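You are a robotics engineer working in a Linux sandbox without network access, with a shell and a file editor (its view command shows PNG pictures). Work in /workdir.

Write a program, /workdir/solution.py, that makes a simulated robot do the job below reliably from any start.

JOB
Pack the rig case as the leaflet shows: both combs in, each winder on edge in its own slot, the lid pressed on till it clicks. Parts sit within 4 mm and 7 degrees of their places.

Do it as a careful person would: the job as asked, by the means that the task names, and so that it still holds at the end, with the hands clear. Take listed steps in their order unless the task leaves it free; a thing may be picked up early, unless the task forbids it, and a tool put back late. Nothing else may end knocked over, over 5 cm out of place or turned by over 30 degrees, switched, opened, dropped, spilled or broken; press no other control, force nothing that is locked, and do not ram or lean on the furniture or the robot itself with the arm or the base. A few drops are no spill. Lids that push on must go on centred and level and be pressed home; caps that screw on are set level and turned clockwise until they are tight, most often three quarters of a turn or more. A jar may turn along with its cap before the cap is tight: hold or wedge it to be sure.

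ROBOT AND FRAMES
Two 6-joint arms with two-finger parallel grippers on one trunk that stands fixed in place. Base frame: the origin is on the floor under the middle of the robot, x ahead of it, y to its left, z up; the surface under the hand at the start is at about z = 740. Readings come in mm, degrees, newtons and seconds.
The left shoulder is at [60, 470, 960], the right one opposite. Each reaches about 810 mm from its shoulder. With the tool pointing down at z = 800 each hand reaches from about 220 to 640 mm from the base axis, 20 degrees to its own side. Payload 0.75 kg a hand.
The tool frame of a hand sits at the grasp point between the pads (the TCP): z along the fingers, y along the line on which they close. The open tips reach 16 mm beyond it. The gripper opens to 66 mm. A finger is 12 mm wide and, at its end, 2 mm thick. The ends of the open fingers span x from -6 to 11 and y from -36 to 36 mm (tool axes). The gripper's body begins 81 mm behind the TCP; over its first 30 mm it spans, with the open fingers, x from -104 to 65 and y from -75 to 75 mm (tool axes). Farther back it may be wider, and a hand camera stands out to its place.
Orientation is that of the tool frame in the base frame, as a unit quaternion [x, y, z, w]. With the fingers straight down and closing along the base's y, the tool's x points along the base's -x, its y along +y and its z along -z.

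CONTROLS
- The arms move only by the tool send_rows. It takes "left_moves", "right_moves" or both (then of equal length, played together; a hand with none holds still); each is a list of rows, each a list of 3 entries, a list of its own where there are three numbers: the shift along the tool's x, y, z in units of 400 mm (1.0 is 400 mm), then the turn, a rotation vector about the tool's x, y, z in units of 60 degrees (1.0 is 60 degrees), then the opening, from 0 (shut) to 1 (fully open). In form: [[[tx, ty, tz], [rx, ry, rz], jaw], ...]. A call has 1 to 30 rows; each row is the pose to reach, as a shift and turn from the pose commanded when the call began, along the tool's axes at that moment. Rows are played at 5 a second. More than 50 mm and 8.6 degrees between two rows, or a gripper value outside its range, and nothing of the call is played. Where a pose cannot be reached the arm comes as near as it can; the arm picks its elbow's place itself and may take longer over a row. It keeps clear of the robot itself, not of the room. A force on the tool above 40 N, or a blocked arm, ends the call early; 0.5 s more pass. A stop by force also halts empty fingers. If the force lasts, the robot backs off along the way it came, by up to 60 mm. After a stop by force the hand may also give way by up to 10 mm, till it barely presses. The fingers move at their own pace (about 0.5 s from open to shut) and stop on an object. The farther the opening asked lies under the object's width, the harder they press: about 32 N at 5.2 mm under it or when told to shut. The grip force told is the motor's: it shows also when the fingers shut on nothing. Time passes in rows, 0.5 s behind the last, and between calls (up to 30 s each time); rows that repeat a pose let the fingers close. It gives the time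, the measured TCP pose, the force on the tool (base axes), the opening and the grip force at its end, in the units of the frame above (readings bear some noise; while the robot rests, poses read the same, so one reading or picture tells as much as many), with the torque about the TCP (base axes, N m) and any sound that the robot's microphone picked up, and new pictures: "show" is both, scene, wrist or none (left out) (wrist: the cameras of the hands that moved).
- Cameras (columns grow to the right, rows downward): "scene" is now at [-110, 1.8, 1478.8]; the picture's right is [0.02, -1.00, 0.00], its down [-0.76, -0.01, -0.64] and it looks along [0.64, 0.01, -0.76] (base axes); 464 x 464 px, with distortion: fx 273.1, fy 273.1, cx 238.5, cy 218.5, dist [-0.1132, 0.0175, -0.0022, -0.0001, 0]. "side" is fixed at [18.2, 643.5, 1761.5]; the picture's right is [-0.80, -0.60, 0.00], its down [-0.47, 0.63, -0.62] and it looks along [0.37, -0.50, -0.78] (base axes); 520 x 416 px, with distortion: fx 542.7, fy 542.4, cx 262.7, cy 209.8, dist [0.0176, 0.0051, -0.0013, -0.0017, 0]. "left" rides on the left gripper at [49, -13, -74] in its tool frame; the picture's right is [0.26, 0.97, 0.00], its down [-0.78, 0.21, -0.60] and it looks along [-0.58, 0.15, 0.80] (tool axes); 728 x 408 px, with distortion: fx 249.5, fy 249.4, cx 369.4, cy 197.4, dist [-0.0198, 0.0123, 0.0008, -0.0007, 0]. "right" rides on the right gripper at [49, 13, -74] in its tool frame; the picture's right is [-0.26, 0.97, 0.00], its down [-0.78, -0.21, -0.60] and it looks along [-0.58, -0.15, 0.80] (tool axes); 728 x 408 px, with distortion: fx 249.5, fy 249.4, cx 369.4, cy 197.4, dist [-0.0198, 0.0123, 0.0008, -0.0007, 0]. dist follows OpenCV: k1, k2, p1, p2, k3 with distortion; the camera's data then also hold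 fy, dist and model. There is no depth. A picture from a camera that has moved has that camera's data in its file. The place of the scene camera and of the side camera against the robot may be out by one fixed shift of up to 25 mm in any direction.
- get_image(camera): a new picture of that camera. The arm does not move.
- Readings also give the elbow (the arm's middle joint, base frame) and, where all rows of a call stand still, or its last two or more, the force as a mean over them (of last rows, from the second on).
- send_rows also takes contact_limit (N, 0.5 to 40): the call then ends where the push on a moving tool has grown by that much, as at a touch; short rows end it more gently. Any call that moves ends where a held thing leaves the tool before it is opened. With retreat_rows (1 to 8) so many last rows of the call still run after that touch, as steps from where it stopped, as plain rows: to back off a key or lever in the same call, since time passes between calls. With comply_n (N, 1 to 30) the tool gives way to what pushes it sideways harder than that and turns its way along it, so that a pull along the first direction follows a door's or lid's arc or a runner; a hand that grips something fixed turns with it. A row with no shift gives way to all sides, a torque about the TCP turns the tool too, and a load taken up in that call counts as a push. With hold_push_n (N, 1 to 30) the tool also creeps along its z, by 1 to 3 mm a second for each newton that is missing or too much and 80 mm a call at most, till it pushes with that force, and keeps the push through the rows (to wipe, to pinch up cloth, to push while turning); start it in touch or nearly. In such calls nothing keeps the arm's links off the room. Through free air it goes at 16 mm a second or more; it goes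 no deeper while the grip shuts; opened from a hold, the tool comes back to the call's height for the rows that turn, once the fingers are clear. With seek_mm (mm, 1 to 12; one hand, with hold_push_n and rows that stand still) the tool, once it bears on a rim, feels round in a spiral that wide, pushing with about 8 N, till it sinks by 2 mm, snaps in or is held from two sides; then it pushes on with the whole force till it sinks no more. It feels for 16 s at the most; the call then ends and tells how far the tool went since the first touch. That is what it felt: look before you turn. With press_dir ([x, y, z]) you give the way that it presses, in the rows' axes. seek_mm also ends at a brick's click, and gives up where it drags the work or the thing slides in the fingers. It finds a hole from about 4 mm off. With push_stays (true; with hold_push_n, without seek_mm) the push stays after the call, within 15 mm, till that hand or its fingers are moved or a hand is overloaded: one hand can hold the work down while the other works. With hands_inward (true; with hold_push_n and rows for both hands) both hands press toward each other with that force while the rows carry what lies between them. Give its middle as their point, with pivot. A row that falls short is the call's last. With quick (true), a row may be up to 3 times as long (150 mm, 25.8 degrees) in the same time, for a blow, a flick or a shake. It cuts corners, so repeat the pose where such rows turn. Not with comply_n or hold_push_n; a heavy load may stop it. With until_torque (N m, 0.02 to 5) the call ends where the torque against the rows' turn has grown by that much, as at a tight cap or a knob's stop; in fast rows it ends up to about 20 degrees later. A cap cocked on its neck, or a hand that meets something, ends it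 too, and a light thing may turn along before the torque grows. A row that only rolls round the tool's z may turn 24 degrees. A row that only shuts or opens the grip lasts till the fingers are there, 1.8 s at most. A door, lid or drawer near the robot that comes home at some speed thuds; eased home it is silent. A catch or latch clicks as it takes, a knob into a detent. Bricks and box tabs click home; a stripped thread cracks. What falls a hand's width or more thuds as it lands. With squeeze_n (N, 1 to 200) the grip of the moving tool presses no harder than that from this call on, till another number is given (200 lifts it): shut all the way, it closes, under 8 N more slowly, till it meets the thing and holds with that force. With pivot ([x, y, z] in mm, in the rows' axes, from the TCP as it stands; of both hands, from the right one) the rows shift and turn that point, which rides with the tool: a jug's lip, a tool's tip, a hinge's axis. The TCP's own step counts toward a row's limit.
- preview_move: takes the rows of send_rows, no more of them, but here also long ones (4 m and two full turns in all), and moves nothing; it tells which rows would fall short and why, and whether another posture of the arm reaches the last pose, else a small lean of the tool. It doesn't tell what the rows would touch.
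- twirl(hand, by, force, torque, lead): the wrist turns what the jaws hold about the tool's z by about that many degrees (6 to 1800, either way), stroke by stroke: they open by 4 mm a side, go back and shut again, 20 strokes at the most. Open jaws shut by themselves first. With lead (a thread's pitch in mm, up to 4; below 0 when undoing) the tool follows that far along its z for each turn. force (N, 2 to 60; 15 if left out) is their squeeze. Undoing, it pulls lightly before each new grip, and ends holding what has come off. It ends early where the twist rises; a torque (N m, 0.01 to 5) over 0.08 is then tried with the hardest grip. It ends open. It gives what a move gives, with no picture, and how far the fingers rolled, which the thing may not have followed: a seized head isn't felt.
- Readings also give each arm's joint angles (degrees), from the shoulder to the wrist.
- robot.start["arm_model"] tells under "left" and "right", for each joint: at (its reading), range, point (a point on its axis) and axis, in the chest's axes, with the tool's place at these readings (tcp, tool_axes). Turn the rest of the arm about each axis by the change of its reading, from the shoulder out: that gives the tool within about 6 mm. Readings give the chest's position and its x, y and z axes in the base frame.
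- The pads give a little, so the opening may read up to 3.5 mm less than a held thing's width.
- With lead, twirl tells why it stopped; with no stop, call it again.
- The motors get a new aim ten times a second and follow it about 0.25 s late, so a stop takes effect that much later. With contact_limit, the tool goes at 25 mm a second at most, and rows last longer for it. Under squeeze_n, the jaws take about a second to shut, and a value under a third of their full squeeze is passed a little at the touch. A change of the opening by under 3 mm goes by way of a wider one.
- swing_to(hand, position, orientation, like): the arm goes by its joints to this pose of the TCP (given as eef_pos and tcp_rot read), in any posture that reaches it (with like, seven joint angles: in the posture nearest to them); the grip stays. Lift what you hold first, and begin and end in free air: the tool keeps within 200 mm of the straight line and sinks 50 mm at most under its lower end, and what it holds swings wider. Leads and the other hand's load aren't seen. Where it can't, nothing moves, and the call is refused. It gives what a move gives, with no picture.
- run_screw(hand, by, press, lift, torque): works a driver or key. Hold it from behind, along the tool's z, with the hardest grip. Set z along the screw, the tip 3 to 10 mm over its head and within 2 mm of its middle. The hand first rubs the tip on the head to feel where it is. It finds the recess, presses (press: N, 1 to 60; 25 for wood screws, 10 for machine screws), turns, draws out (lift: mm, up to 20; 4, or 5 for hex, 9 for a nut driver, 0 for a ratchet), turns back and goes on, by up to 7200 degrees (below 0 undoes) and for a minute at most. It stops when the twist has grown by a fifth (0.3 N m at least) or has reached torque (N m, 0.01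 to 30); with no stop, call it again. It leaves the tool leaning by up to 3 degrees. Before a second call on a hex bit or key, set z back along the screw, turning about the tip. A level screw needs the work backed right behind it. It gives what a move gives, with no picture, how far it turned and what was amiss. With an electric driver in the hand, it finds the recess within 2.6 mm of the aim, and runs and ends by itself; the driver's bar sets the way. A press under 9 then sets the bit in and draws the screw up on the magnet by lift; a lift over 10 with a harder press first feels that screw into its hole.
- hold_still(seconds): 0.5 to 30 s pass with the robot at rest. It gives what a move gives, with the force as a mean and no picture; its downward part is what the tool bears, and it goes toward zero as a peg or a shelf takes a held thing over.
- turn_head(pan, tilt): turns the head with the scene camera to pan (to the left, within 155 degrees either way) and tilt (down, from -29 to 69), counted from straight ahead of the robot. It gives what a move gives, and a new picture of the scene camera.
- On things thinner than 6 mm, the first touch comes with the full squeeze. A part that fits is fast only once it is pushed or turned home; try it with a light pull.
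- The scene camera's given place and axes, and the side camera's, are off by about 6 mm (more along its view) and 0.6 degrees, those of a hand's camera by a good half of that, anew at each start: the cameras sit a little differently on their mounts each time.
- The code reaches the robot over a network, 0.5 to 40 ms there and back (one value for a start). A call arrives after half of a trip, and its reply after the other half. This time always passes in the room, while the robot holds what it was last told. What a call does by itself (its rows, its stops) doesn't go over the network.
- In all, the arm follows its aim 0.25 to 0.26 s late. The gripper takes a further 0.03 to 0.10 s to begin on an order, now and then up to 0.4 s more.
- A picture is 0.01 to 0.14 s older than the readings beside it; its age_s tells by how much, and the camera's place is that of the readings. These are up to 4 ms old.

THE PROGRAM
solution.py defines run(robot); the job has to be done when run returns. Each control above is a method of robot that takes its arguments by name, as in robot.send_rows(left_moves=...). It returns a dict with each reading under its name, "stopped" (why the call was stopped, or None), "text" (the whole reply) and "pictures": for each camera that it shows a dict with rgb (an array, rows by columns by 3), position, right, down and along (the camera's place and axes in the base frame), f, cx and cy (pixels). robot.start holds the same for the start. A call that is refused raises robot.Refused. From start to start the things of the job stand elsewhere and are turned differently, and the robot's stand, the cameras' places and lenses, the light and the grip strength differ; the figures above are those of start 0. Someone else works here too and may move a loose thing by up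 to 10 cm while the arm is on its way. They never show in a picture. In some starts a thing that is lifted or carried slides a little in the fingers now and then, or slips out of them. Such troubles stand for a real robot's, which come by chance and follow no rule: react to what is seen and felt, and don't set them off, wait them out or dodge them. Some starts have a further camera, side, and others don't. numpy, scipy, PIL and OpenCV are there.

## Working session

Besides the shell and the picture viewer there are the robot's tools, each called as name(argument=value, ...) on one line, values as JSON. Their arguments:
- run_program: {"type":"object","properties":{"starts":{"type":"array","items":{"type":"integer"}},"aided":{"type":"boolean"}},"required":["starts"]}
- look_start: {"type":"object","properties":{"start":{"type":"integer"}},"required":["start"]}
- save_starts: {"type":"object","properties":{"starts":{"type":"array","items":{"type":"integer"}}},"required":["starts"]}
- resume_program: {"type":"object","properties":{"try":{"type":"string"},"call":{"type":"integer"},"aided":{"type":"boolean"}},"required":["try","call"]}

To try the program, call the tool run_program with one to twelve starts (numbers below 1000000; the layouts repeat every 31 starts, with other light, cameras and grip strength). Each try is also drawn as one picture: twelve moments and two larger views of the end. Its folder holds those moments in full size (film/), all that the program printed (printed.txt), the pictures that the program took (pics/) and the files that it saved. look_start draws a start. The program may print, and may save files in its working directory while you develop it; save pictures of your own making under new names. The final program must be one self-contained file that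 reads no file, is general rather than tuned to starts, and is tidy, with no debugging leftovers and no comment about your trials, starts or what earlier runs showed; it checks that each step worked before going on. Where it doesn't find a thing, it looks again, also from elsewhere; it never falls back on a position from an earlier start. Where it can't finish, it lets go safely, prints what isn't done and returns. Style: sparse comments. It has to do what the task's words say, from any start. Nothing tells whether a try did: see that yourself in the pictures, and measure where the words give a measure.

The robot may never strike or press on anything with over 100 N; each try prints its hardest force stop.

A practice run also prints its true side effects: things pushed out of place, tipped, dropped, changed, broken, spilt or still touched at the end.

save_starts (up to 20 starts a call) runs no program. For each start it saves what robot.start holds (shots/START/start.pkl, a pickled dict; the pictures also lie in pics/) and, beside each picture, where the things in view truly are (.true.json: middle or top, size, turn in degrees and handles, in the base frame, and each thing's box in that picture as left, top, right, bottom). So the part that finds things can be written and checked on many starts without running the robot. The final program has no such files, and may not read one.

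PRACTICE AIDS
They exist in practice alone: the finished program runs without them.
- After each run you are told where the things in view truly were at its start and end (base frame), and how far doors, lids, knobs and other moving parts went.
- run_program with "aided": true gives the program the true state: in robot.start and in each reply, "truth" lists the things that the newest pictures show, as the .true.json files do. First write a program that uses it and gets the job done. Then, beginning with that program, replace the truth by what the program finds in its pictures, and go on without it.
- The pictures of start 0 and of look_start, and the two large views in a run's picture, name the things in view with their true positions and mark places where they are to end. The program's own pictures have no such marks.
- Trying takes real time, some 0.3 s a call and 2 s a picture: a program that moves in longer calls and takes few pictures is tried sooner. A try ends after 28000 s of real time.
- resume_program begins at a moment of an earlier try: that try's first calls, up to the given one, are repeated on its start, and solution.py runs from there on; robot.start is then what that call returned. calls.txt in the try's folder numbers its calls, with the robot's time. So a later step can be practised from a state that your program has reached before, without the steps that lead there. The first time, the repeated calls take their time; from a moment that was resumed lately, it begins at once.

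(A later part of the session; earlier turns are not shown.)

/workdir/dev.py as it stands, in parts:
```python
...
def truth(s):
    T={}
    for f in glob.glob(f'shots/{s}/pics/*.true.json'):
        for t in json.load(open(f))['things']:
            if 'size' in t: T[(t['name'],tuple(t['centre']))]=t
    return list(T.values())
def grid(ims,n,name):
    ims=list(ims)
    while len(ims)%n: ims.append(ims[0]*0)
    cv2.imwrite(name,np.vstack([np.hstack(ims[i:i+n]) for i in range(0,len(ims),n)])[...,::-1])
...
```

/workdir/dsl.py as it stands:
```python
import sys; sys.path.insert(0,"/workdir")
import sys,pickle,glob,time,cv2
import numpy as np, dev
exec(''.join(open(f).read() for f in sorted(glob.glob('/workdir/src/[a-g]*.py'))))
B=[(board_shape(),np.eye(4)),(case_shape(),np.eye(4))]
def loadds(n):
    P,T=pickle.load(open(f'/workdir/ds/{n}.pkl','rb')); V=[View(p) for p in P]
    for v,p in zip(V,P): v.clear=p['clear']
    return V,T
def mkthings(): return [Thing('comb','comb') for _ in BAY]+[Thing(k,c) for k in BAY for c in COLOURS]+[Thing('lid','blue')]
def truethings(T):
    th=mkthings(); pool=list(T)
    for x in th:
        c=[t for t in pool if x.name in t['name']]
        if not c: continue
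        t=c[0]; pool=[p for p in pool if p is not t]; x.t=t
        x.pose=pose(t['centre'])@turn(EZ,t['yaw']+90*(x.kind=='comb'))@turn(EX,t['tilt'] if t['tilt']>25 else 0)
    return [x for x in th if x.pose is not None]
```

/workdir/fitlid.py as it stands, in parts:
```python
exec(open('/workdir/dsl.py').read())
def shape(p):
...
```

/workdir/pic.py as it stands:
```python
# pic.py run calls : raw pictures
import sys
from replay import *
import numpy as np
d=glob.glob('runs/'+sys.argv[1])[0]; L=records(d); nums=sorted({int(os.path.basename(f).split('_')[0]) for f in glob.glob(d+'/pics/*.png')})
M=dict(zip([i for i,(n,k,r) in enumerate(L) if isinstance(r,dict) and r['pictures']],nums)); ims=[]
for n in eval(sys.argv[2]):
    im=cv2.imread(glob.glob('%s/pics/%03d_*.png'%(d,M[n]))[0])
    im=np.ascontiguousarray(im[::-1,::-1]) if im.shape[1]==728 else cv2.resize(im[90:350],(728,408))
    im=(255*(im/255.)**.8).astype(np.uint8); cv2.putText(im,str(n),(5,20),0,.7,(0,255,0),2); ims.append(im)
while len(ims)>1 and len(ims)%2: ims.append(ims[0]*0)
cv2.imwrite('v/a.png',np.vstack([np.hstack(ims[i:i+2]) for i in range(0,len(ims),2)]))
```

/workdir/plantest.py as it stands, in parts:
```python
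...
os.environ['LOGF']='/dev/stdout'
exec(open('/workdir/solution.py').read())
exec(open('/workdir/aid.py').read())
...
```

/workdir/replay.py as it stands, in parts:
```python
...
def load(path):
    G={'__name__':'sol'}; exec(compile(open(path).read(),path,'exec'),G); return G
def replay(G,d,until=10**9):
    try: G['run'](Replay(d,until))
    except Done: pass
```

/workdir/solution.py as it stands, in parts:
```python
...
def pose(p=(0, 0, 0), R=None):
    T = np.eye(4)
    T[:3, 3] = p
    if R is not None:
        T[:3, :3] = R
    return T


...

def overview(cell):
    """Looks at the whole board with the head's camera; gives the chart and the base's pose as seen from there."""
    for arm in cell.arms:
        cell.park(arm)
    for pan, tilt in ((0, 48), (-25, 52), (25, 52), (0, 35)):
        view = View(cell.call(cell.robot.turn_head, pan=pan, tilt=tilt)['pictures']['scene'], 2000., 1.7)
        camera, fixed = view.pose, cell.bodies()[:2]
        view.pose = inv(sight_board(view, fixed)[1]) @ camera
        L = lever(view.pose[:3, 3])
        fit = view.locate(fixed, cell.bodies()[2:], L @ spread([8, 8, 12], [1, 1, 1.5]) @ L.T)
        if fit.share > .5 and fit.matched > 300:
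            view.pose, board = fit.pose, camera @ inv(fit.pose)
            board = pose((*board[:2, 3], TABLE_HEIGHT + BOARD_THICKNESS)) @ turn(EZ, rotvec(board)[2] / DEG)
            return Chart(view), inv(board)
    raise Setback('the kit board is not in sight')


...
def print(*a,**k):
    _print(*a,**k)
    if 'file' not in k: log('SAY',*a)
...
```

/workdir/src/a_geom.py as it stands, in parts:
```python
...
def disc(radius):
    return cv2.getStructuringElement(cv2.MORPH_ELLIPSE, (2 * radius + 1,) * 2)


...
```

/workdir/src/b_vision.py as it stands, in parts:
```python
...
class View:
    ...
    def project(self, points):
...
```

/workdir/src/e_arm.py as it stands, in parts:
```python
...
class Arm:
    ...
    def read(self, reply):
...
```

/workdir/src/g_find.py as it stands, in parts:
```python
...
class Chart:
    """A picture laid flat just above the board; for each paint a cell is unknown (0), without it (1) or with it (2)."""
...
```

```bash
cd /workdir && cat dev.py aid.py; cat tab.txt | head -60; cut -c1-200 runs/011_start12/log.txt | head -120
```

```text
import numpy as np, cv2, pickle, json, glob
from scipy.spatial.transform import Rotation as Rot
def camT(p):
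    T=np.eye(4); T[:3,:3]=np.c_[p['right'],p['down'],p['along']]; T[:3,3]=p['position']
    u,_,v=np.linalg.svd(T[:3,:3]); T[:3,:3]=u@v
    return T
def proj(p,X,T=None):
    T=camT(p) if T is None else T
    Xc=(np.asarray(X,float)-T[:3,3])@T[:3,:3]
    x=Xc[...,0]/Xc[...,2]; y=Xc[...,1]/Xc[...,2]; k1,k2,p1,p2,k3=p['dist']; r=x*x+y*y; g=1+k1*r+k2*r*r+k3*r**3
    return np.stack([p['f']*(x*g+2*p1*x*y+p2*(r+2*x*x))+p['cx'],p['fy']*(y*g+p1*(r+2*y*y)+2*p2*x*y)+p['cy']],-1)
def truth(s):
    T={}
    for f in glob.glob(f'shots/{s}/pics/*.true.json'):
        for t in json.load(open(f))['things']:
            if 'size' in t: T[(t['name'],tuple(t['centre']))]=t
    return list(T.values())
def grid(ims,n,name):
    ims=list(ims)
    while len(ims)%n: ims.append(ims[0]*0)
    cv2.imwrite(name,np.vstack([np.hstack(ims[i:i+n]) for i in range(0,len(ims),n)])[...,::-1])
np.set_printoptions(precision=2,suppress=True,linewidth=170)
exec(open('/workdir/src/a_geom.py').read())
def kin(s):
    d=pickle.load(open(f'/workdir/shots/{s}/start.pkl','rb'))
    return {h:Kinematics(d['arm_model'][h],np.array(d['chest position'])) for h in ('left','right')}
exec(open('/workdir/src/b_vision.py').read())
def draw(v,edges_list,scale=1,gamma=.7,flip=True):
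    im=(255*(v.rgb/255.)**gamma).astype(np.uint8)
    im=cv2.resize(im,None,fx=scale,fy=scale,interpolation=cv2.INTER_CUBIC)
    m=cv2.resize(v.clear,None,fx=scale,fy=scale,interpolation=cv2.INTER_NEAREST)==0
    im[m]=im[m]*np.array([1,.8,1])
    for P,col in edges_list:
        for u in (v.project(P)+.5)*scale-.5:
            if abs(u).max()<5000: cv2.circle(im,tuple(np.round(u*8).astype(int).tolist()),8,col,-1,cv2.LINE_AA,3)
    return np.ascontiguousarray(im[::-1,::-1]) if flip else im
def toolT(r,h): return pose(r[h+'_eef_pos'],Rotation.from_quat(r[h+'_tcp_rot']).as_matrix())
exec(open('/workdir/src/c_fingers.py').read())
def mountfit(r,h):
    v=View(r['pictures'][h]); nom=v.pose=inv(toolT(r,h))@v.pose; e=finger_edges(r[h+'_grip_width'])
    f=v.fit(lambda m:Edges(apply(m,e.points),e.along@m[:3,:3].T,e.change),v.pose[:3,3],spread([2.5,2.5,4.5],.25,v.pose))
    return nom,inv(f.motion)@nom
def plot(series,size=(900,220),title=''):
    im=np.full((size[1],size[0],3),255,np.uint8); al=np.concatenate([np.asarray(s,float) for s in series]); lo,hi=np.nanmin(al),np.nanmax(al)+1e-9
    st=10**np.floor(np.log10((hi-lo)/1.5))
    Y=lambda y:int(size[1]-8-(y-lo)/(hi-lo)*(size[1]-16))
    for y in np.arange(np.ceil(lo/st),hi/st)*st: cv2.line(im,(0,Y(y)),(size[0],Y(y)),(220,220,220)); cv2.putText(im,f'{y:.3g}',(0,Y(y)+4),0,.35,(0,0,0))
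    for s,c in zip(series,[(200,0,0),(0,140,0),(0,0,220),(0,0,0),(200,120,0),(160,0,160)]):
        P=np.array([(35+i*(size[0]-45)/max(len(s)-1,1),Y(y)) for i,y in enumerate(s)],np.int32); cv2.polylines(im,[P],False,c,1,cv2.LINE_AA)
        for p in P: cv2.circle(im,tuple(p.tolist()),2,c,-1)
    cv2.putText(im,title,(60,15),0,.5,(0,0,0)); return im


def true_pose(t,kind):
    T=pose(np.array(t['centre'])-Rec.origin)@turn(EZ,t['yaw']+90*(kind=='comb'))
    if t['tilt']>25:
        c=[T@turn(EX,s*t['tilt']) for s in SIDES]
    else: c=[T@turn(EY,s*t['tilt']) for s in SIDES]
    return max(c,key=lambda A:A[0,2]*np.sign(T[0,3]))
def find_board(cell):
    view=View(cell.robot.get_image(camera='scene')['pictures']['scene'])
    for arm in cell.arms: arm.stand=pose(-Rec.origin+[7,-6,0])
def find_things(cell,views):
    pool=list(Rec.all.values())[::-1]
    for thing in cell.things:
        t=[t for t in pool if thing.name in t['name']][0]; pool.remove(t)
        thing.pose=true_pose(t,thing.kind)
    t=Rec.all.get('case leaflet',dict(centre=Rec.origin+[280,-30,121],yaw=-90))
    cell.leaflet=(cell.leaflet[0],pose(np.array(t['centre'])-Rec.origin-[96,0,133])@turn(EZ,t['yaw']+90))
def job(cell):
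    for t in cell.combs+cell.winders[3:7]+[cell.lid]:
        pack(cell,t)
== 0 ['scene', 'right', 'left', 'side'] [306.4, 738.5, 1070.4] [336.1, -109.4, 1044.5] [1.1, 49.9] [0.0, 0.0, 960.1] {'scene': ((464, 464), 273.1), 'right': ((408, 728), 249.5), 'left': ((408, 728), 249.5), 'side': ((416, 520), 542.7)}
    case kit board [532.0, -5.0, 750.0] [780.0, 320.0, 20.0] -90.0 0 
    case lid [539.0, -291.0, 777.0] [239.0, 153.0, 50.0] -169.0 0 
    long blue winder [409.0, 284.0, 767.0] [130.0, 10.0, 30.0] -81.0 0 
    long green winder [478.0, 307.0, 767.0] [130.0, 10.0, 30.0] -90.0 0 
    long orange winder [347.0, 313.0, 745.0] [130.0, 10.0, 30.0] 99.0 90 
    long red winder [524.0, 307.0, 767.0] [130.0, 10.0, 30.0] -90.0 0 
    long yellow winder [570.0, 307.0, 767.0] [130.0, 10.0, 30.0] -90.0 0 
    rig case [557.0, -5.0, 764.0] [239.0, 153.0, 24.0] -90.0 0 
    short blue winder [678.0, 351.0, 767.0] [83.0, 10.0, 30.0] 39.0 0 
    short green winder [662.0, 265.0, 767.0] [83.0, 10.0, 30.0] -107.0 0 
    short orange winder [512.0, 185.0, 767.0] [83.0, 10.0, 30.0] -90.0 0 
    short red winder [357.0, 2.0, 755.0] [83.0, 10.0, 30.0] 92.0 0 
    short yellow winder [558.0, 185.0, 767.0] [83.0, 10.0, 30.0] -90.0 0 
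    slotted comb [388.0, 126.0, 760.0] [30.0, 139.0, 17.0] -19.0 0 
    slotted comb [414.0, -71.0, 760.0] [30.0, 139.0, 17.0] 0.0 0 
== 1 ['scene', 'right', 'left', 'side'] [328.3, 716.0, 1041.2] [365.9, -202.7, 1018.5] [-10.6, 47.8] [-0.0, 0.0, 959.9] {'scene': ((464, 464), 248.4), 'right': ((408, 728), 249.5), 'left': ((408, 728), 249.5), 'side': ((416, 520), 537.9)}
    case kit board [482.0, -55.0, 750.0] [780.0, 320.0, 20.0] -90.0 0 
    case lid [564.0, -345.0, 777.0] [239.0, 153.0, 50.0] -79.0 0 
    long blue winder [382.0, 257.0, 767.0] [130.0, 10.0, 30.0] -90.0 0 
    long green winder [428.0, 257.0, 767.0] [130.0, 10.0, 30.0] -90.0 0 
    long orange winder [566.0, 257.0, 767.0] [130.0, 10.0, 30.0] -90.0 0 
    long red winder [474.0, 257.0, 767.0] [130.0, 10.0, 30.0] -90.0 0 
    long yellow winder [520.0, 257.0, 767.0] [130.0, 10.0, 30.0] -90.0 0 
[5 10s] look left  mount 0.78 n 726 share 0.75 corr [-19.1 20.3 6. -3.5 0.3 1.9] w 65.9
[7 12s] look left  mount 0.89 n 527 share 0.68 corr [0.2 -1.1 -0.5 -0. 0.3 -0.1] w 65.9
[9 15s] look left  mount 0.89 n 524 share 0.72 corr [0.6 -0.1 0.5 0. 0.1 -0.1] w 65.9
[11 18s] look left  mount 0.93 n 507 share 0.69 corr [-0.2 -0.3 -0.3 -0.1 -0.1 -0. ] w 65.9
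[13 21s] look left  mount 0.93 n 737 share 0.72 corr [-0.4 -0.5 -0.8 0.1 0. 0. ] w 65.9
[16 29s] look right  mount 0.98 n 523 share 0.76 corr [-23.5 19.5 0.8 3. -0.9 -2. ] w 65.9
[18 32s] look right  mount 0.98 n 626 share 0.75 corr [0.3 2.7 0.7 -0. 0.2 0.1] w 65.9
[20 35s] look right  mount 0.98 n 519 share 0.88 corr [-0.3 -0.1 0.1 0.1 0. -0. ] w 65.9
[22 38s] look right  mount 0.98 n 391 share 0.93 corr [0.5 -0.1 0.5 0.1 -0.1 0.1] w 65.9
[24 41s] look right  mount 0.98 n 508 share 0.82 corr [0.8 0.1 -0.1 -0.2 0. 0. ] w 65.9
[26 44s] look right   n 247 share 0.89 corr [0.1 -0.2 0.1 0. -0. -0. ] w 65.9
[26 44s]  leaflet {'long': ['red', 'yellow', 'blue', 'orange', 'green'], 'short': ['blue', 'green', 'orange', 'red', 'yellow']}
[26 44s]  identify lid 0.17
[28 50s] look right   n 259 share 0.88 corr [0.8 -0.1 -0.2 -0.1 0. 0. ] w 65.9
[28 50s]  identify lid 0.17
[31 60s] look left   n 466 share 0.83 corr [0.3 -0.2 0.4 0.1 0.1 -0.1] w 65.9
[31 60s]  identify lid 0.17
[33 64s] look left   n 406 share 0.69 corr [0.3 0. -0.4 -0. -0.1 0.1] w 65.9
[33 64s]  identify lid 0.62
[35 70s] look left   n 499 share 0.83 corr [-0.4 0.1 -0.2 -0. 0.1 0. ] w 65.9
[35 70s]  identify comb 0.76
[38 86s] look right   n 386 share 0.77 corr [0.4 0.1 0.2 0. -0. -0. ] w 65.9
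[40 90s] look right   n 535 share 0.76 corr [0. -0.1 0.1 0.1 -0. 0. ] w 65.9
[42 94s] look right   n 395 share 0.86 corr [0.3 -0. 0.4 -0. -0. -0. ] w 65.9
[44 99s] look right   n 509 share 0.82 corr [-0.1 0.1 0.1 0. -0. 0. ] w 65.9
[46 106s] look right   n 539 share 0.84 corr [-0.5 -0.5 -0.4 -0. 0.1 0. ] w 65.9
[48 111s] look right   n 556 share 0.79 corr [-0.2 -0.1 -0. -0.1 -0.1 0. ] w 65.9
[50 116s] look right   n 504 share 0.7 corr [0.5 -0.2 -0.4 -0. -0. -0. ] w 65.9
[53 128s] look left   n 553 share 0.71 corr [-0.4 0.3 -0.2 -0. 0. -0. ] w 65.9
[56 137s] look right   n 444 share 0.93 corr [-0.1 0. -0.1 0. -0. -0.1] w 65.9
[58 142s] look right   n 540 share 0.8 corr [-0.1 0.2 -0. 0. -0.1 0. ] w 65.9
[60 148s] look right   n 637 share 0.7 corr [-0.2 -0.2 -0.1 -0.1 -0. 0. ] w 65.9
[63 158s] look left   n 396 share 0.84 corr [0.1 0.2 0.4 -0. -0. -0. ] w 65.9
[63 158s]  identify long red winder 0.85
[63 158s]  identify long orange winder 0.77
[63 158s]  identify long yellow winder 0.83
[63 158s]  identify long green winder 0.82
[63 158s]  identify long blue winder 0.91
[63 158s]  identify short red winder 0.75
[63 158s]  identify short orange winder 0.81
[63 158s]  identify short yellow winder 0.75
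[63 158s]  identify short green winder 0.83
[63 158s]  identify short blue winder 0.84
[68 182s] look right UNLOCATED  n 0 share 0.0 corr [0. 0. 0. 0. 0. 0.] w 65.9
[70 188s] look right   n 537 share 0.96 corr [0.3 -0.7 0.7 0. -0.2 -0.1] w 65.9
[72 192s] look right   n 467 share 0.93 corr [0.2 0.4 -0.2 0. 0.1 0. ] w 65.9
[74 198s] look right   n 797 share 0.93 corr [0.4 -0.4 0.3 0.1 -0. -0.1] w 65.9
[76 200s] look right   n 560 share 0.87 corr [0.1 -0.1 0.2 -0. -0. 0. ] w 65.9
[78 204s] look right   n 359 share 0.82 corr [0. -0.2 0.1 -0. -0. -0.1] w 65.9
[80 208s] look right   n 146 share 0.99 corr [-0.4 0.4 -0.1 0.1 0. 0. ] w 65.9
[82 213s] look right   n 448 share 0.85 corr [0.1 -0.2 -0.4 -0.1 -0. -0. ] w 65.9
[85 222s] look left   n 390 share 0.95 corr [0.1 -0.3 -0.3 0. 0.1 -0.1] w 65.9
[88 228s] look right   n 306 share 0.87 corr [0.4 0.1 0.3 0.1 -0. 0. ] w 65.9
[90 232s] look right   n 452 share 0.85 corr [-0.4 0. 0.1 0.1 -0.1 -0. ] w 65.9
[92 236s] look right   n 651 share 0.92 corr [0.3 0.1 -0.4 -0. -0. -0.1] w 65.9
[92 236s] PLAN comb at [-143.2 -65.9 8.4] right home cost 1.2 face 0 pad [-13. 0. 1.5] pitch 16.0 skew [0. 0. 0.] goal [0. 45.6 12.5] lean 0.0
[95 244s] look right   n 520 share 0.9 corr [-0.2 -0. 0.1 -0. -0.1 -0. ] w 65.9
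[95 244s] follow comb True 232 0.95 moved [0. -0.1 -0.2 0.7 -0.2 0. ] est-true [-0.1 0. 0.2] yaw 0.0 tilt 0.2/0
[99 249s] look right   n 257 share 0.83 corr [0.2 -0.4 -0.4 -0. 0. -0.1] w 45.9
[99 249s] follow comb True 317 0.91 moved [-0.1 0. 0.3 0.1 0.3 0. ] est-true [-0.2 0.1 0.5] yaw 0.0 tilt 0.1/0
[100 250s]  grasp off [-0.6 -0.1 0.4 1. -0.3 0.3]
[103 253s] look right   n 389 share 0.92 corr [0. 0.1 -0. -0. -0. 0.1] w 28.9
[103 253s] follow comb True 184 0.59 moved [-0. -0. 0.1 -0.1 -0. 0. ] est-true [0.1 -0.4 -0.4] yaw 0.1 tilt 0.2/0
[105 258s] look right   n 458 share 0.8 corr [-0.2 -0.1 0.1 0. -0. -0. ] w 28.9
[105 258s] follow case True 158 0.69 moved [-0. -0.1 -0. 0. 0. -0. ] est-true [-0. -0.1 -12. ] yaw 90.0 tilt 0.0/0
[105 258s] follow comb True 312 0.9 moved [-0.1 0.1 0.2 0.2 -0. -0. ] est-true [-0.3 -0.8 0.2] yaw -0.2 tilt 0.6/1
[106 259s]  aligned off [-1.2 0.2 35.2 0.2 0.1 -0.1]
[107 260s] look right   n 400 share 0.82 corr [0.2 0.1 -0.1 0. 0. -0. ] w 28.9
[107 260s] follow case True 130 0.61 moved [0. -0.2 -0. -0. 0. 0. ] est-true [-0. -0.4 -12.1] yaw 90.0 tilt 0.0/0
[107 260s] follow comb True 319 0.92 moved [-0. -0. 0. 0.2 -0. 0. ] est-true [-0.3 -0.4 0.3] yaw -0.1 tilt 0.4/0
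[107 260s]  p 0.0 f 4.4 w 0 off [-1.3 0.4 34.8 0.4 0.1 -0.1]
[108 261s]  p 0.0 f 3.7 w 0 off [-1.6 0.4 29.9 0.3 0.3 0. ]
[109 262s]  p 0.6 f 3.2 w 0 off [-0.5 -0.1 27. 0.3 0.3 0. ]
[110 263s]  p 0.2 f 4.1 w 0 off [0.2 -0.5 23.3 0.3 0.3 0.1]
[111 264s]  p 0.0 f 3.7 w 0 off [0.1 -0.4 19.6 0.3 0.3 0.2]
[112 265s]  p 0.2 f 3.6 w 0 off [0.3 -0.4 16.3 0.3 0.3 0.3]
[113 266s]  p 0.9 f 3.0 w 0 off [0.3 -0.4 13.5 0.3 0.3 0.2]
[114 267s]  p 1.5 f 3.8 w 0 off [0.4 -0.3 10.7 0.3 0.3 0.1]
[115 268s]  p 0.0 f 3.5 w 0 off [0.4 -0.5 5.9 0.4 0.4 -0. ]
[116 268s]  p 1.1 f 3.5 w 0 off [0.5 -0.2 2. 0.5 0.3 0. ]
[117 269s]  p 2.1 f 6.6 w 0 off [0.6 -0.4 0.6 0.4 0.2 0. ]
[120 273s] look right   n 554 share 0.85 corr [-0.1 -0.2 0.3 -0. -0. -0. ] w 65.9
[120 273s] follow comb True 287 0.98 moved [-0.1 0.2 -0.7 -0.2 -0.3 0. ] est-true [-0.5 0.1 0.3] yaw 0.0 tilt 0.2/0
[120 273s]  released off [0.5 -0.6 -0.2 0.2 -0. 0. ]
[125 288s] look right UNLOCATED  n 0 share 0.0 corr [0. 0. 0. 0. 0. 0.] w 65.9
[127 295s] look right   n 643 share 0.86 corr [-0.8 0.2 -0.8 -0.1 -0.1 -0.1] w 65.9
[129 298s] look right   n 558 share 0.89 corr [0.2 0.1 0.2 0. 0. 0. ] w 65.9
[131 301s] look right   n 345 share 0.87 corr [-0. 0. -0. -0. 0. -0.] w 65.9
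[133 304s] look right   n 521 share 0.83 corr [0. 0. 0. 0. -0. 0.] w 65.9
[135 311s] look right   n 425 share 0.82 corr [0.2 -0.1 0.4 0. 0. -0.1] w 65.9
[137 314s] look right   n 377 share 0.89 corr [0.1 0.4 0.5 0.1 0. -0.1] w 65.9
[139 318s] look right   n 590 share 0.89 corr [0.2 -0.1 -0.4 -0.1 0.1 0. ] w 65.9
[141 322s] look right   n 653 share 0.94 corr [0.6 -0.2 -0.3 0. 0. -0. ] w 65.9
[143 328s] look right   n 587 share 0.93 corr [0.1 -0.2 0.2 0.1 -0. 0.1] w 65.9
[143 328s] SAY comb: not found
[148 338s] look right   n 695 share 0.88 corr [-0. -0.2 -0.1 -0. -0. 0. ] w 65.9
[150 343s] look right   n 199 share 0.99 corr [0. 0.2 -0. 0. 0. 0. ] w 65.9
[152 347s] look right   n 336 share 0.88 corr [0.1 -0.1 -0.1 0. 0. 0. ] w 65.9
[154 350s] look right   n 581 share 0.88 corr [0.3 0.1 -0.2 -0.1 0. -0.1] w 65.9
[156 353s] look right   n 646 share 0.94 corr [0.1 -0.1 0.1 -0. 0. 0. ] w 65.9
[158 359s] look right   n 606 share 0.92 corr [0.2 -0.1 0.3 0.1 -0. -0. ] w 65.9
[160 362s] look right   n 580 share 0.87 corr [-0.1 0.1 -0.1 0. -0. 0. ] w 65.9
[162 366s] look right   n 664 share 0.93 corr [-0.3 -0.1 -0.1 0. -0. -0.1] w 65.9
[165 374s] look left   n 490 share 0.97 corr [-0.3 0.1 -0.3 -0. -0.1 0. ] w 65.9
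[165 374s] SAY comb: not found
[170 385s] look right UNLOCATED  n 0 share 0.0 corr [0. 0. 0. 0. 0. 0.] w 65.9
[172 391s] look right   n 624 share 0.85 corr [-0.5 0.3 -0.8 -0. -0.1 -0.1] w 65.9
[174 395s] look right   n 555 share 0.89 corr [-0.1 0. 0.2 0. -0. 0. ] w 65.9
[176 398s] look right   n 368 share 0.89 corr [0. -0.2 -0. -0. -0. 0. ] w 65.9
[178 401s] look right   n 528 share 0.84 corr [0. -0.1 0.1 -0. 0. -0. ] w 65.9
[180 408s] look right   n 488 share 0.78 corr [0.3 -0.1 0.1 0.1 -0. -0.1] w 65.9
[182 412s] look right   n 442 share 0.83 corr [-0.2 -0. -0. -0.1 -0. 0. ] w 65.9
[185 420s] look left   n 327 share 0.97 corr [0.1 -0.2 -0.3 0. 0.1 0. ] w 65.9
[188 427s] look right   n 311 share 0.87 corr [0.2 0.1 0.1 0. -0. -0. ] w 65.9
[190 430s] look right   n 541 share 0.92 corr [-0.4 -0.2 0.1 0.1 -0.1 0. ] w 65.9
[190 430s] SAY comb: not found
[195 441s] look right UNLOCATED  n 0 share 0.0 corr [0. 0. 0. 0. 0. 0.] w 65.9
[197 447s] look right   n 643 share 0.86 corr [-0.6 0.2 -0.8 -0. -0.1 -0.1] w 65.9
[199 450s] look right   n 570 share 0.9 corr [0.1 0.2 0.2 0. 0. 0. ] w 65.9
[201 454s] look right   n 370 share 0.88 corr [0.1 -0.2 -0.1 -0. 0. -0. ] w 65.9
```

```bash
cd /workdir && export OMP_NUM_THREADS=1 && cat > mkds2.py <<'E'
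# mkds2.py run until name : located views of a run (scene first) + truth
import sys,pickle,glob
from replay import *
import numpy as np, dev
def pk(v): return dict(rgb=v.rgb.astype(np.uint8),f=v.focal[0],fy=v.focal[1],cx=v.centre[0],cy=v.centre[1],dist=v.dist,position=v.pose[:3,3],right=v.pose[:3,0],down=v.pose[:3,1],along=v.pose[:3,2],clear=v.clear,n=getattr(v,'n',0))
def tr(s):
    T=dev.truth(s%31); o=np.array([t for t in T if t['name']=='rig case'][0]['centre'])-[0,0,12]
    return [dict(name=t['name'],centre=np.array(t['centre'])-o,yaw=t['yaw'],tilt=t['tilt'],size=t['size']) for t in T]
d='runs/'+sys.argv[1]; G=load(d+'/solution.py'); V=[]
G['HOOK']=lambda k,v,*a: k=='look' and V.append(v)
ov=G['overview']
def o2(c):
    r=ov(c); V.append(r[0].view); return r
G['overview']=o2
if len(sys.argv)>4: G['guesses']=lambda *a:[]
replay(G,d,int(sys.argv[2])); s=int(d.split('start')[1])
pickle.dump(([pk(v) for v in V],tr(s)),open(f'ds/{sys.argv[3]}.pkl','wb')); print(len(V))
E
(python3 mkds2.py 011_start12 66 r12 & python3 mkds2.py 011_start20 66 r20; wait; python3 mkds2.py 011_start1 26 r1 & python3 mkds2.py 011_start9 26 r9; wait); grep -n "comb\|SAY" runs/011_start20/log.txt | cut -c1-200 | head -50; grep -A16 "== 20 \|== 12 " tab.txt | grep "comb\|case"
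```

```text
28
29
12
12
63:[123 318s] SAY comb: not found
82:[170 430s] SAY comb: not found
85:[177 444s]  identify comb 0.80
86:[177 444s]  identify comb 0.72
87:[177 444s] PLAN comb at [-143.5 106.2 8.9] left pass cost 3.2 face 2 pad [-13. -0. 1.5] pitch 16.0 skew [0. 0. 0.] goal [-125. 51.4 75. ] lean 45.0
89:[179 454s] follow comb True 124 0.73 moved [-0.1 3.8 -1.4 2.6 0.3 -0.1] est-true [-0.5 -0.2 0.5] yaw -0.1 tilt 177.1/0
91:[183 459s] follow comb True 133 0.66 moved [-0. 3.3 0.2 -0. 0.2 0. ] est-true [-0.4 -0.3 0.5] yaw 0.0 tilt 178.1/0
94:[187 464s] follow comb True 93 0.65 moved [-0.1 2.4 0.2 1.1 -0.2 0.3] est-true [0.1 0.1 -0.5] yaw 0.0 tilt 177.2/1
96:[189 469s] follow comb True 88 0.59 moved [-2.5 0.3 0.3 0.1 0.5 -0.2] est-true [-0.4 -0.5 0.2] yaw 0.0 tilt 135.7/43
97:[189 469s] PLAN comb at [-124.4 52.5 72.2] right aside cost 5.69 face 3 pad [39. 0. 7.8] pitch 24.0 skew [0. 0. 0.] goal [-145. 120. 14.9] lean 90.0
99:[191 474s] follow comb True 65 0.5 moved [-0. 0.1 0. 0.2 -0. 0. ] est-true [-0.6 -0.1 -0.1] yaw -1.3 tilt 135.9/42
101:[195 479s] follow comb True 93 0.47 moved [-0. 0.2 -0.1 0.4 -0. -0. ] est-true [-0.6 0.1 -0.6] yaw -1.5 tilt 137.8/42
104:[201 488s] follow comb True 66 0.42 moved [0. -0. -0. 0. -0.1 -0.1] est-true [0. -0. -0.2] yaw -1.2 tilt 136.0/42
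115:[213 504s] follow comb True 113 0.56 moved [-0.1 -0. 0.1 -0.1 0.3 0. ] est-true [-0.3 0.2 -0.2] yaw -0.3 tilt 89.1/90
117:[213 504s] PLAN comb at [-145.3 120.2 14.8] left pass cost 0.25 face 3 pad [39. 0. 7.8] pitch 8.0 skew [0. 0. 0.] goal [-125. 51.4 75. ] lean 45.0
119:[216 514s] follow comb True 110 0.61 moved [-0. 0.2 -0.2 0.8 0. 0. ] est-true [-0.5 0. -0.3] yaw -0.3 tilt 89.4/90
121:[220 519s] follow comb True 101 0.46 moved [0. 0.7 -1.2 3.3 0.1 0.2] est-true [-0.2 0. -0.4] yaw -0.5 tilt 89.4/90
124:[224 524s] follow comb False 58 0.31 moved [-0.1 0.6 -1. 2.4 -0.1 -0. ] est-true [0.1 0.5 0.1] yaw 3.7 tilt 89.2/91
125:[224 524s] follow comb False 67 0.36 moved [-0.2 1.6 3.1 5.5 0.1 -0.1] est-true [0.1 0.5 0.1] yaw 3.7 tilt 89.2/91
126:[224 524s] SAY comb: not seen in the hand
136:[236 538s] follow comb True 119 0.64 moved [0. 0.1 -0.2 0.5 -0.2 0. ] est-true [-0.7 -0.2 -0.3] yaw -0.5 tilt 89.9/90
138:[236 538s] PLAN comb at [-143.1 -65.9 9. ] right home cost 1.2 face 0 pad [-13. 0. 1.5] pitch 16.0 skew [0. 0. 0.] goal [0. -68.8 12.5] lean 0.0
140:[240 551s] follow comb True 239 0.93 moved [-0.1 0. -0.7 0.2 0.1 -0. ] est-true [-0.2 0.1 0.3] yaw -0.0 tilt 0.5/0
142:[244 556s] follow comb True 307 0.87 moved [-0.1 -0.1 0.3 -0.2 0.3 0. ] est-true [-0.3 0. 0.6] yaw 0.0 tilt 0.3/0
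145:[248 560s] follow comb True 271 0.86 moved [-0.3 0.4 -0.1 -0.1 -0.3 0.4] est-true [-0.4 -0.4 -0.2] yaw -0.1 tilt 0.3/0
148:[250 565s] follow comb True 190 0.61 moved [0.4 -0.1 0.6 0.1 -0.3 -0. ] est-true [-0.7 -0. 0.4] yaw -0.1 tilt 0.2/1
152:[252 567s] follow comb True 194 0.61 moved [0.4 -0.1 0.6 -0. -0.2 0. ] est-true [0.2 -0.1 0.4] yaw -0.2 tilt 0.2/1
167:[267 582s] follow comb True 276 0.9 moved [-0.3 0. -0.8 -0. 0.1 0.3] est-true [-0.7 -0.7 0.9] yaw 0.0 tilt 0.1/0
169:[267 582s] PLAN comb at [-145.7 120.8 14.7] left pass cost 0.25 face 3 pad [39. 0. 7.8] pitch 8.0 skew [0. 0. 0.] goal [-125. 51.4 75. ] lean 45.0
171:[270 591s] follow comb True 107 0.61 moved [0. 0. -0.1 0.1 -0.1 -0. ] est-true [-0.6 -0.2 -0.5] yaw -0.5 tilt 90.2/90
173:[274 596s] follow comb True 113 0.49 moved [0. -0. -0. -0.1 -0.1 -0. ] est-true [-0.4 -0.4 -0.6] yaw -0.5 tilt 90.0/90
176:[278 600s] follow comb True 55 0.28 moved [-0.9 -0.1 -0.2 -0.6 -0.2 1.1] est-true [0.2 -0.5 -1. ] yaw 7.5 tilt 90.4/90
178:[280 606s] follow comb True 69 0.4 moved [0.2 0. -0.1 0. -0.8 0.6] est-true [0.4 -0.7 -0.2] yaw -0.0 tilt 45.4/135
179:[280 606s] PLAN comb at [-125.6 52.3 70.8] right home cost 7.61 face 0 pad [-13. 0. 1.5] pitch 48.0 skew [0. -0. -8.] goal [-0.1 45.5 12.6] lean 0.03
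181:[282 611s] follow comb False 93 0.42 moved [-3.7 -0.5 0.4 -0.2 -0. -0. ] est-true [-0.2 -0.1 -0. ] yaw 0.1 tilt 45.5/135
182:[282 611s] SAY comb: not where it was
193:[297 637s] follow comb True 108 0.58 moved [-0. 0. 0.1 0.2 0.2 -0. ] est-true [-0.1 -0.2 0.2] yaw 0.4 tilt 90.3/90
195:[297 637s] PLAN comb at [-130.1 60.8 15.2] left pass cost 0.03 face 3 pad [39. 0. 7.8] pitch 16.0 skew [0. 0. 0.] goal [-125. 51.4 75. ] lean 45.0
197:[299 640s] follow comb True 107 0.58 moved [0. 0. 0.1 0.2 0.1 -0.1] est-true [0.1 -0.3 0.2] yaw 0.5 tilt 90.4/90
199:[303 645s] follow comb True 124 0.55 moved [-0. 0.1 0.1 0.4 0.1 -0. ] est-true [-0.1 -0.3 -0.1] yaw 0.6 tilt 90.3/90
202:[307 649s] follow comb True 97 0.48 moved [-0. -0.4 -0.7 -1.8 -0. 0.1] est-true [-0.1 0.2 -0.1] yaw 56.6 tilt 90.4/90
204:[309 654s] follow comb True 75 0.4 moved [0.1 0. 0. 0.2 -0.4 0.2] est-true [-0.1 -0.8 -0.3] yaw 0.3 tilt 45.2/135
205:[309 654s] PLAN comb at [-124.1 51.2 74.7] right home cost 7.69 face 0 pad [-13. 0. 1.5] pitch 48.0 skew [0. -0. -8.] goal [-0.1 45.5 12.6] lean 0.03
207:[311 661s] follow comb True 92 0.4 moved [-4.1 -0.6 0.6 -0.1 -0.3 -0.4] est-true [0.2 -0.8 0.7] yaw -0.1 tilt 44.8/135
209:[315 666s] follow comb False 94 0.38 moved [-1. 0.5 -0.6 -0.4 0.6 0.5] est-true [0.5 -1.1 0.5] yaw 0.3 tilt 45.1/135
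210:[315 666s] SAY comb: not seen between the fingers
220:[329 692s] follow comb True 119 0.62 moved [-0.1 0. 0.1 0.1 0.3 -0. ] est-true [0.3 0.3 0.2] yaw 0.0 tilt 90.2/90
222:[329 692s] PLAN comb at [-130.7 60.3 15.2] left pass cost 0.03 face 3 pad [39. 0. 7.8] pitch 16.0 skew [0. 0. 0.] goal [-125. 51.4 75. ] lean 45.0
224:[331 694s] follow comb True 110 0.58 moved [-0. 0. 0.1 0.3 0.1 -0. ] est-true [0.3 0.4 0.1] yaw -0.0 tilt 90.2/90
226:[335 700s] follow comb True 125 0.55 moved [-0. 0.1 0.1 0.5 0.1 -0. ] est-true [0.2 0.1 -0.1] yaw 0.1 tilt 90.0/90
```

```bash
cd /workdir && export OMP_NUM_THREADS=1 && python3 pic.py 011_start20 "(7,179,183,216,224,282)"
```

```text
(no output)
```

View /workdir/v/a.png

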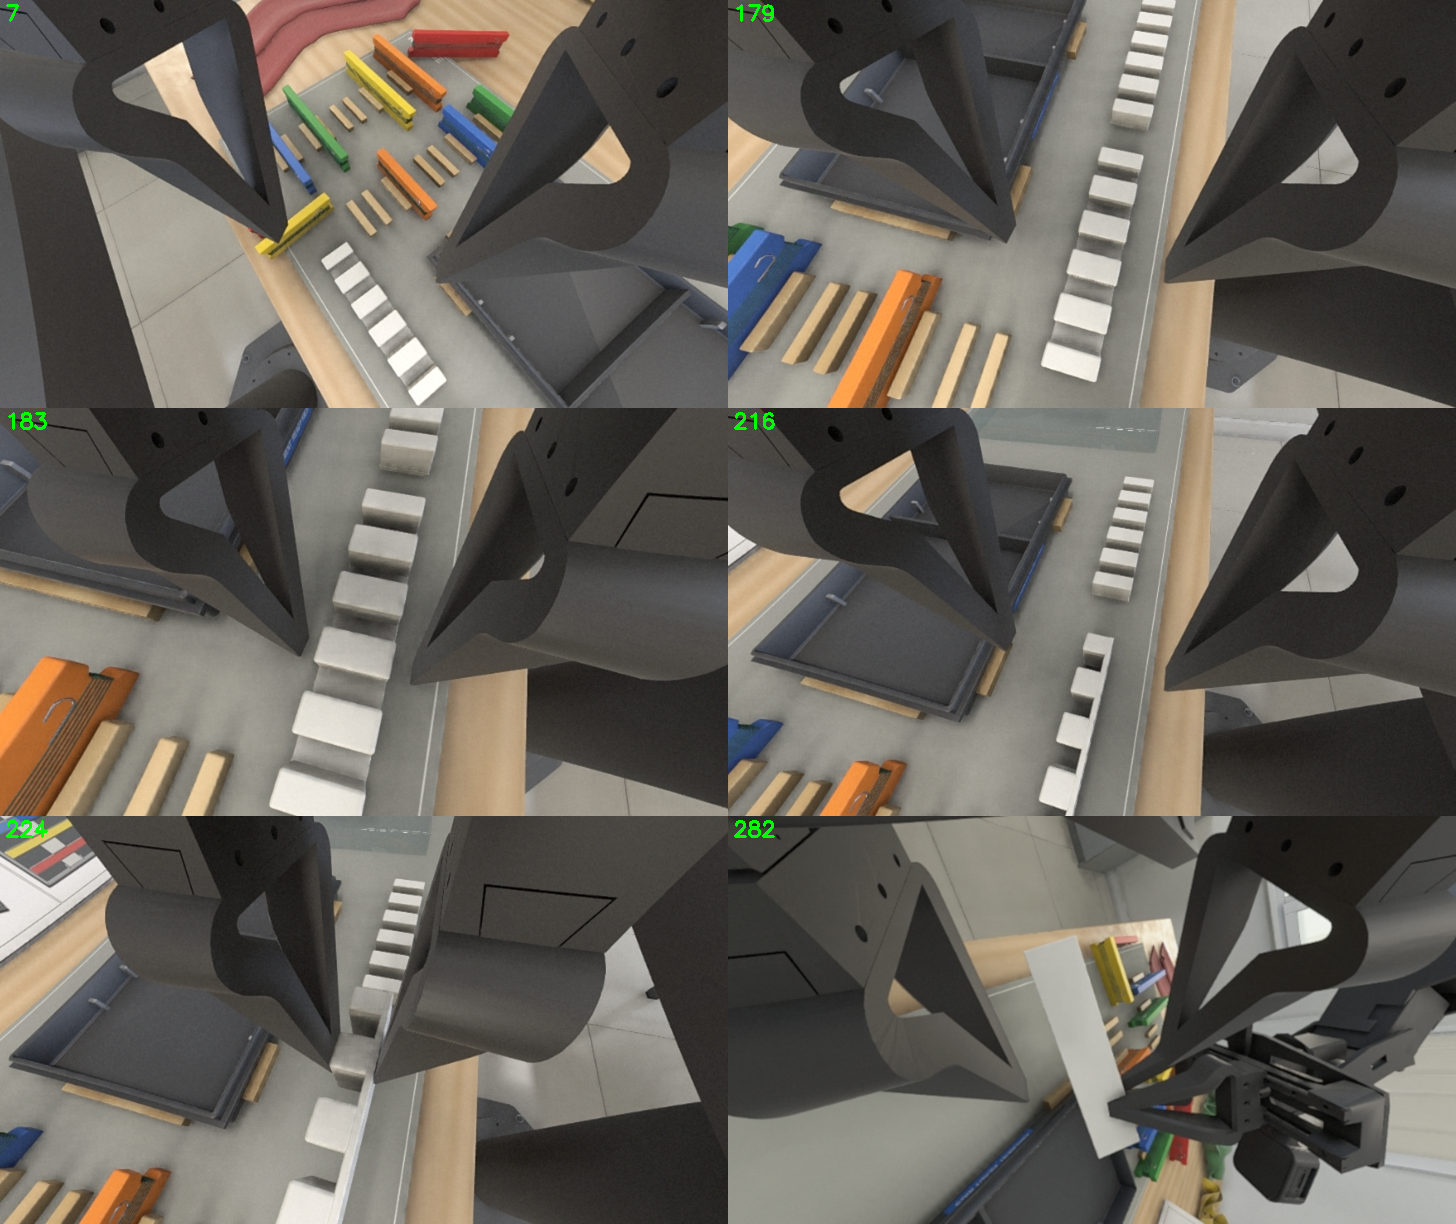

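```bash
cd /workdir && export OMP_NUM_THREADS=1 && cat > tch.py <<'E'
exec(open('/workdir/dsl.py').read())
paint=sys.argv[1]; ims=[]
for a in sys.argv[2:]:
    n,ks=a.split(':'); V,T=loadds(n)
    for k in eval('['+ks+']'):
        c=Chart(V[k]); im=cv2.remap(V[k].rgb,V[k].project(c.GRID).astype(np.float32),None,cv2.INTER_LINEAR).astype(np.uint8)
        im[c.cells[paint]==0]//=2
        m=(c.cells[paint]==2).astype(np.uint8); im[cv2.dilate(m,disc(1))>m]=(255,0,255)
        im=np.ascontiguousarray(im[260:30:-1,520:40:-1]); cv2.putText(im,f'{n}:{k}',(5,15),0,.5,(0,255,0),1); ims.append(im)
dev.grid(ims,3,'v/a.png')
E
python3 tch.py comb r20:0,1,2,6,7,12 r12:0,2,7,13,15,16 r1:0,2,7
```

```text
(no output)
```

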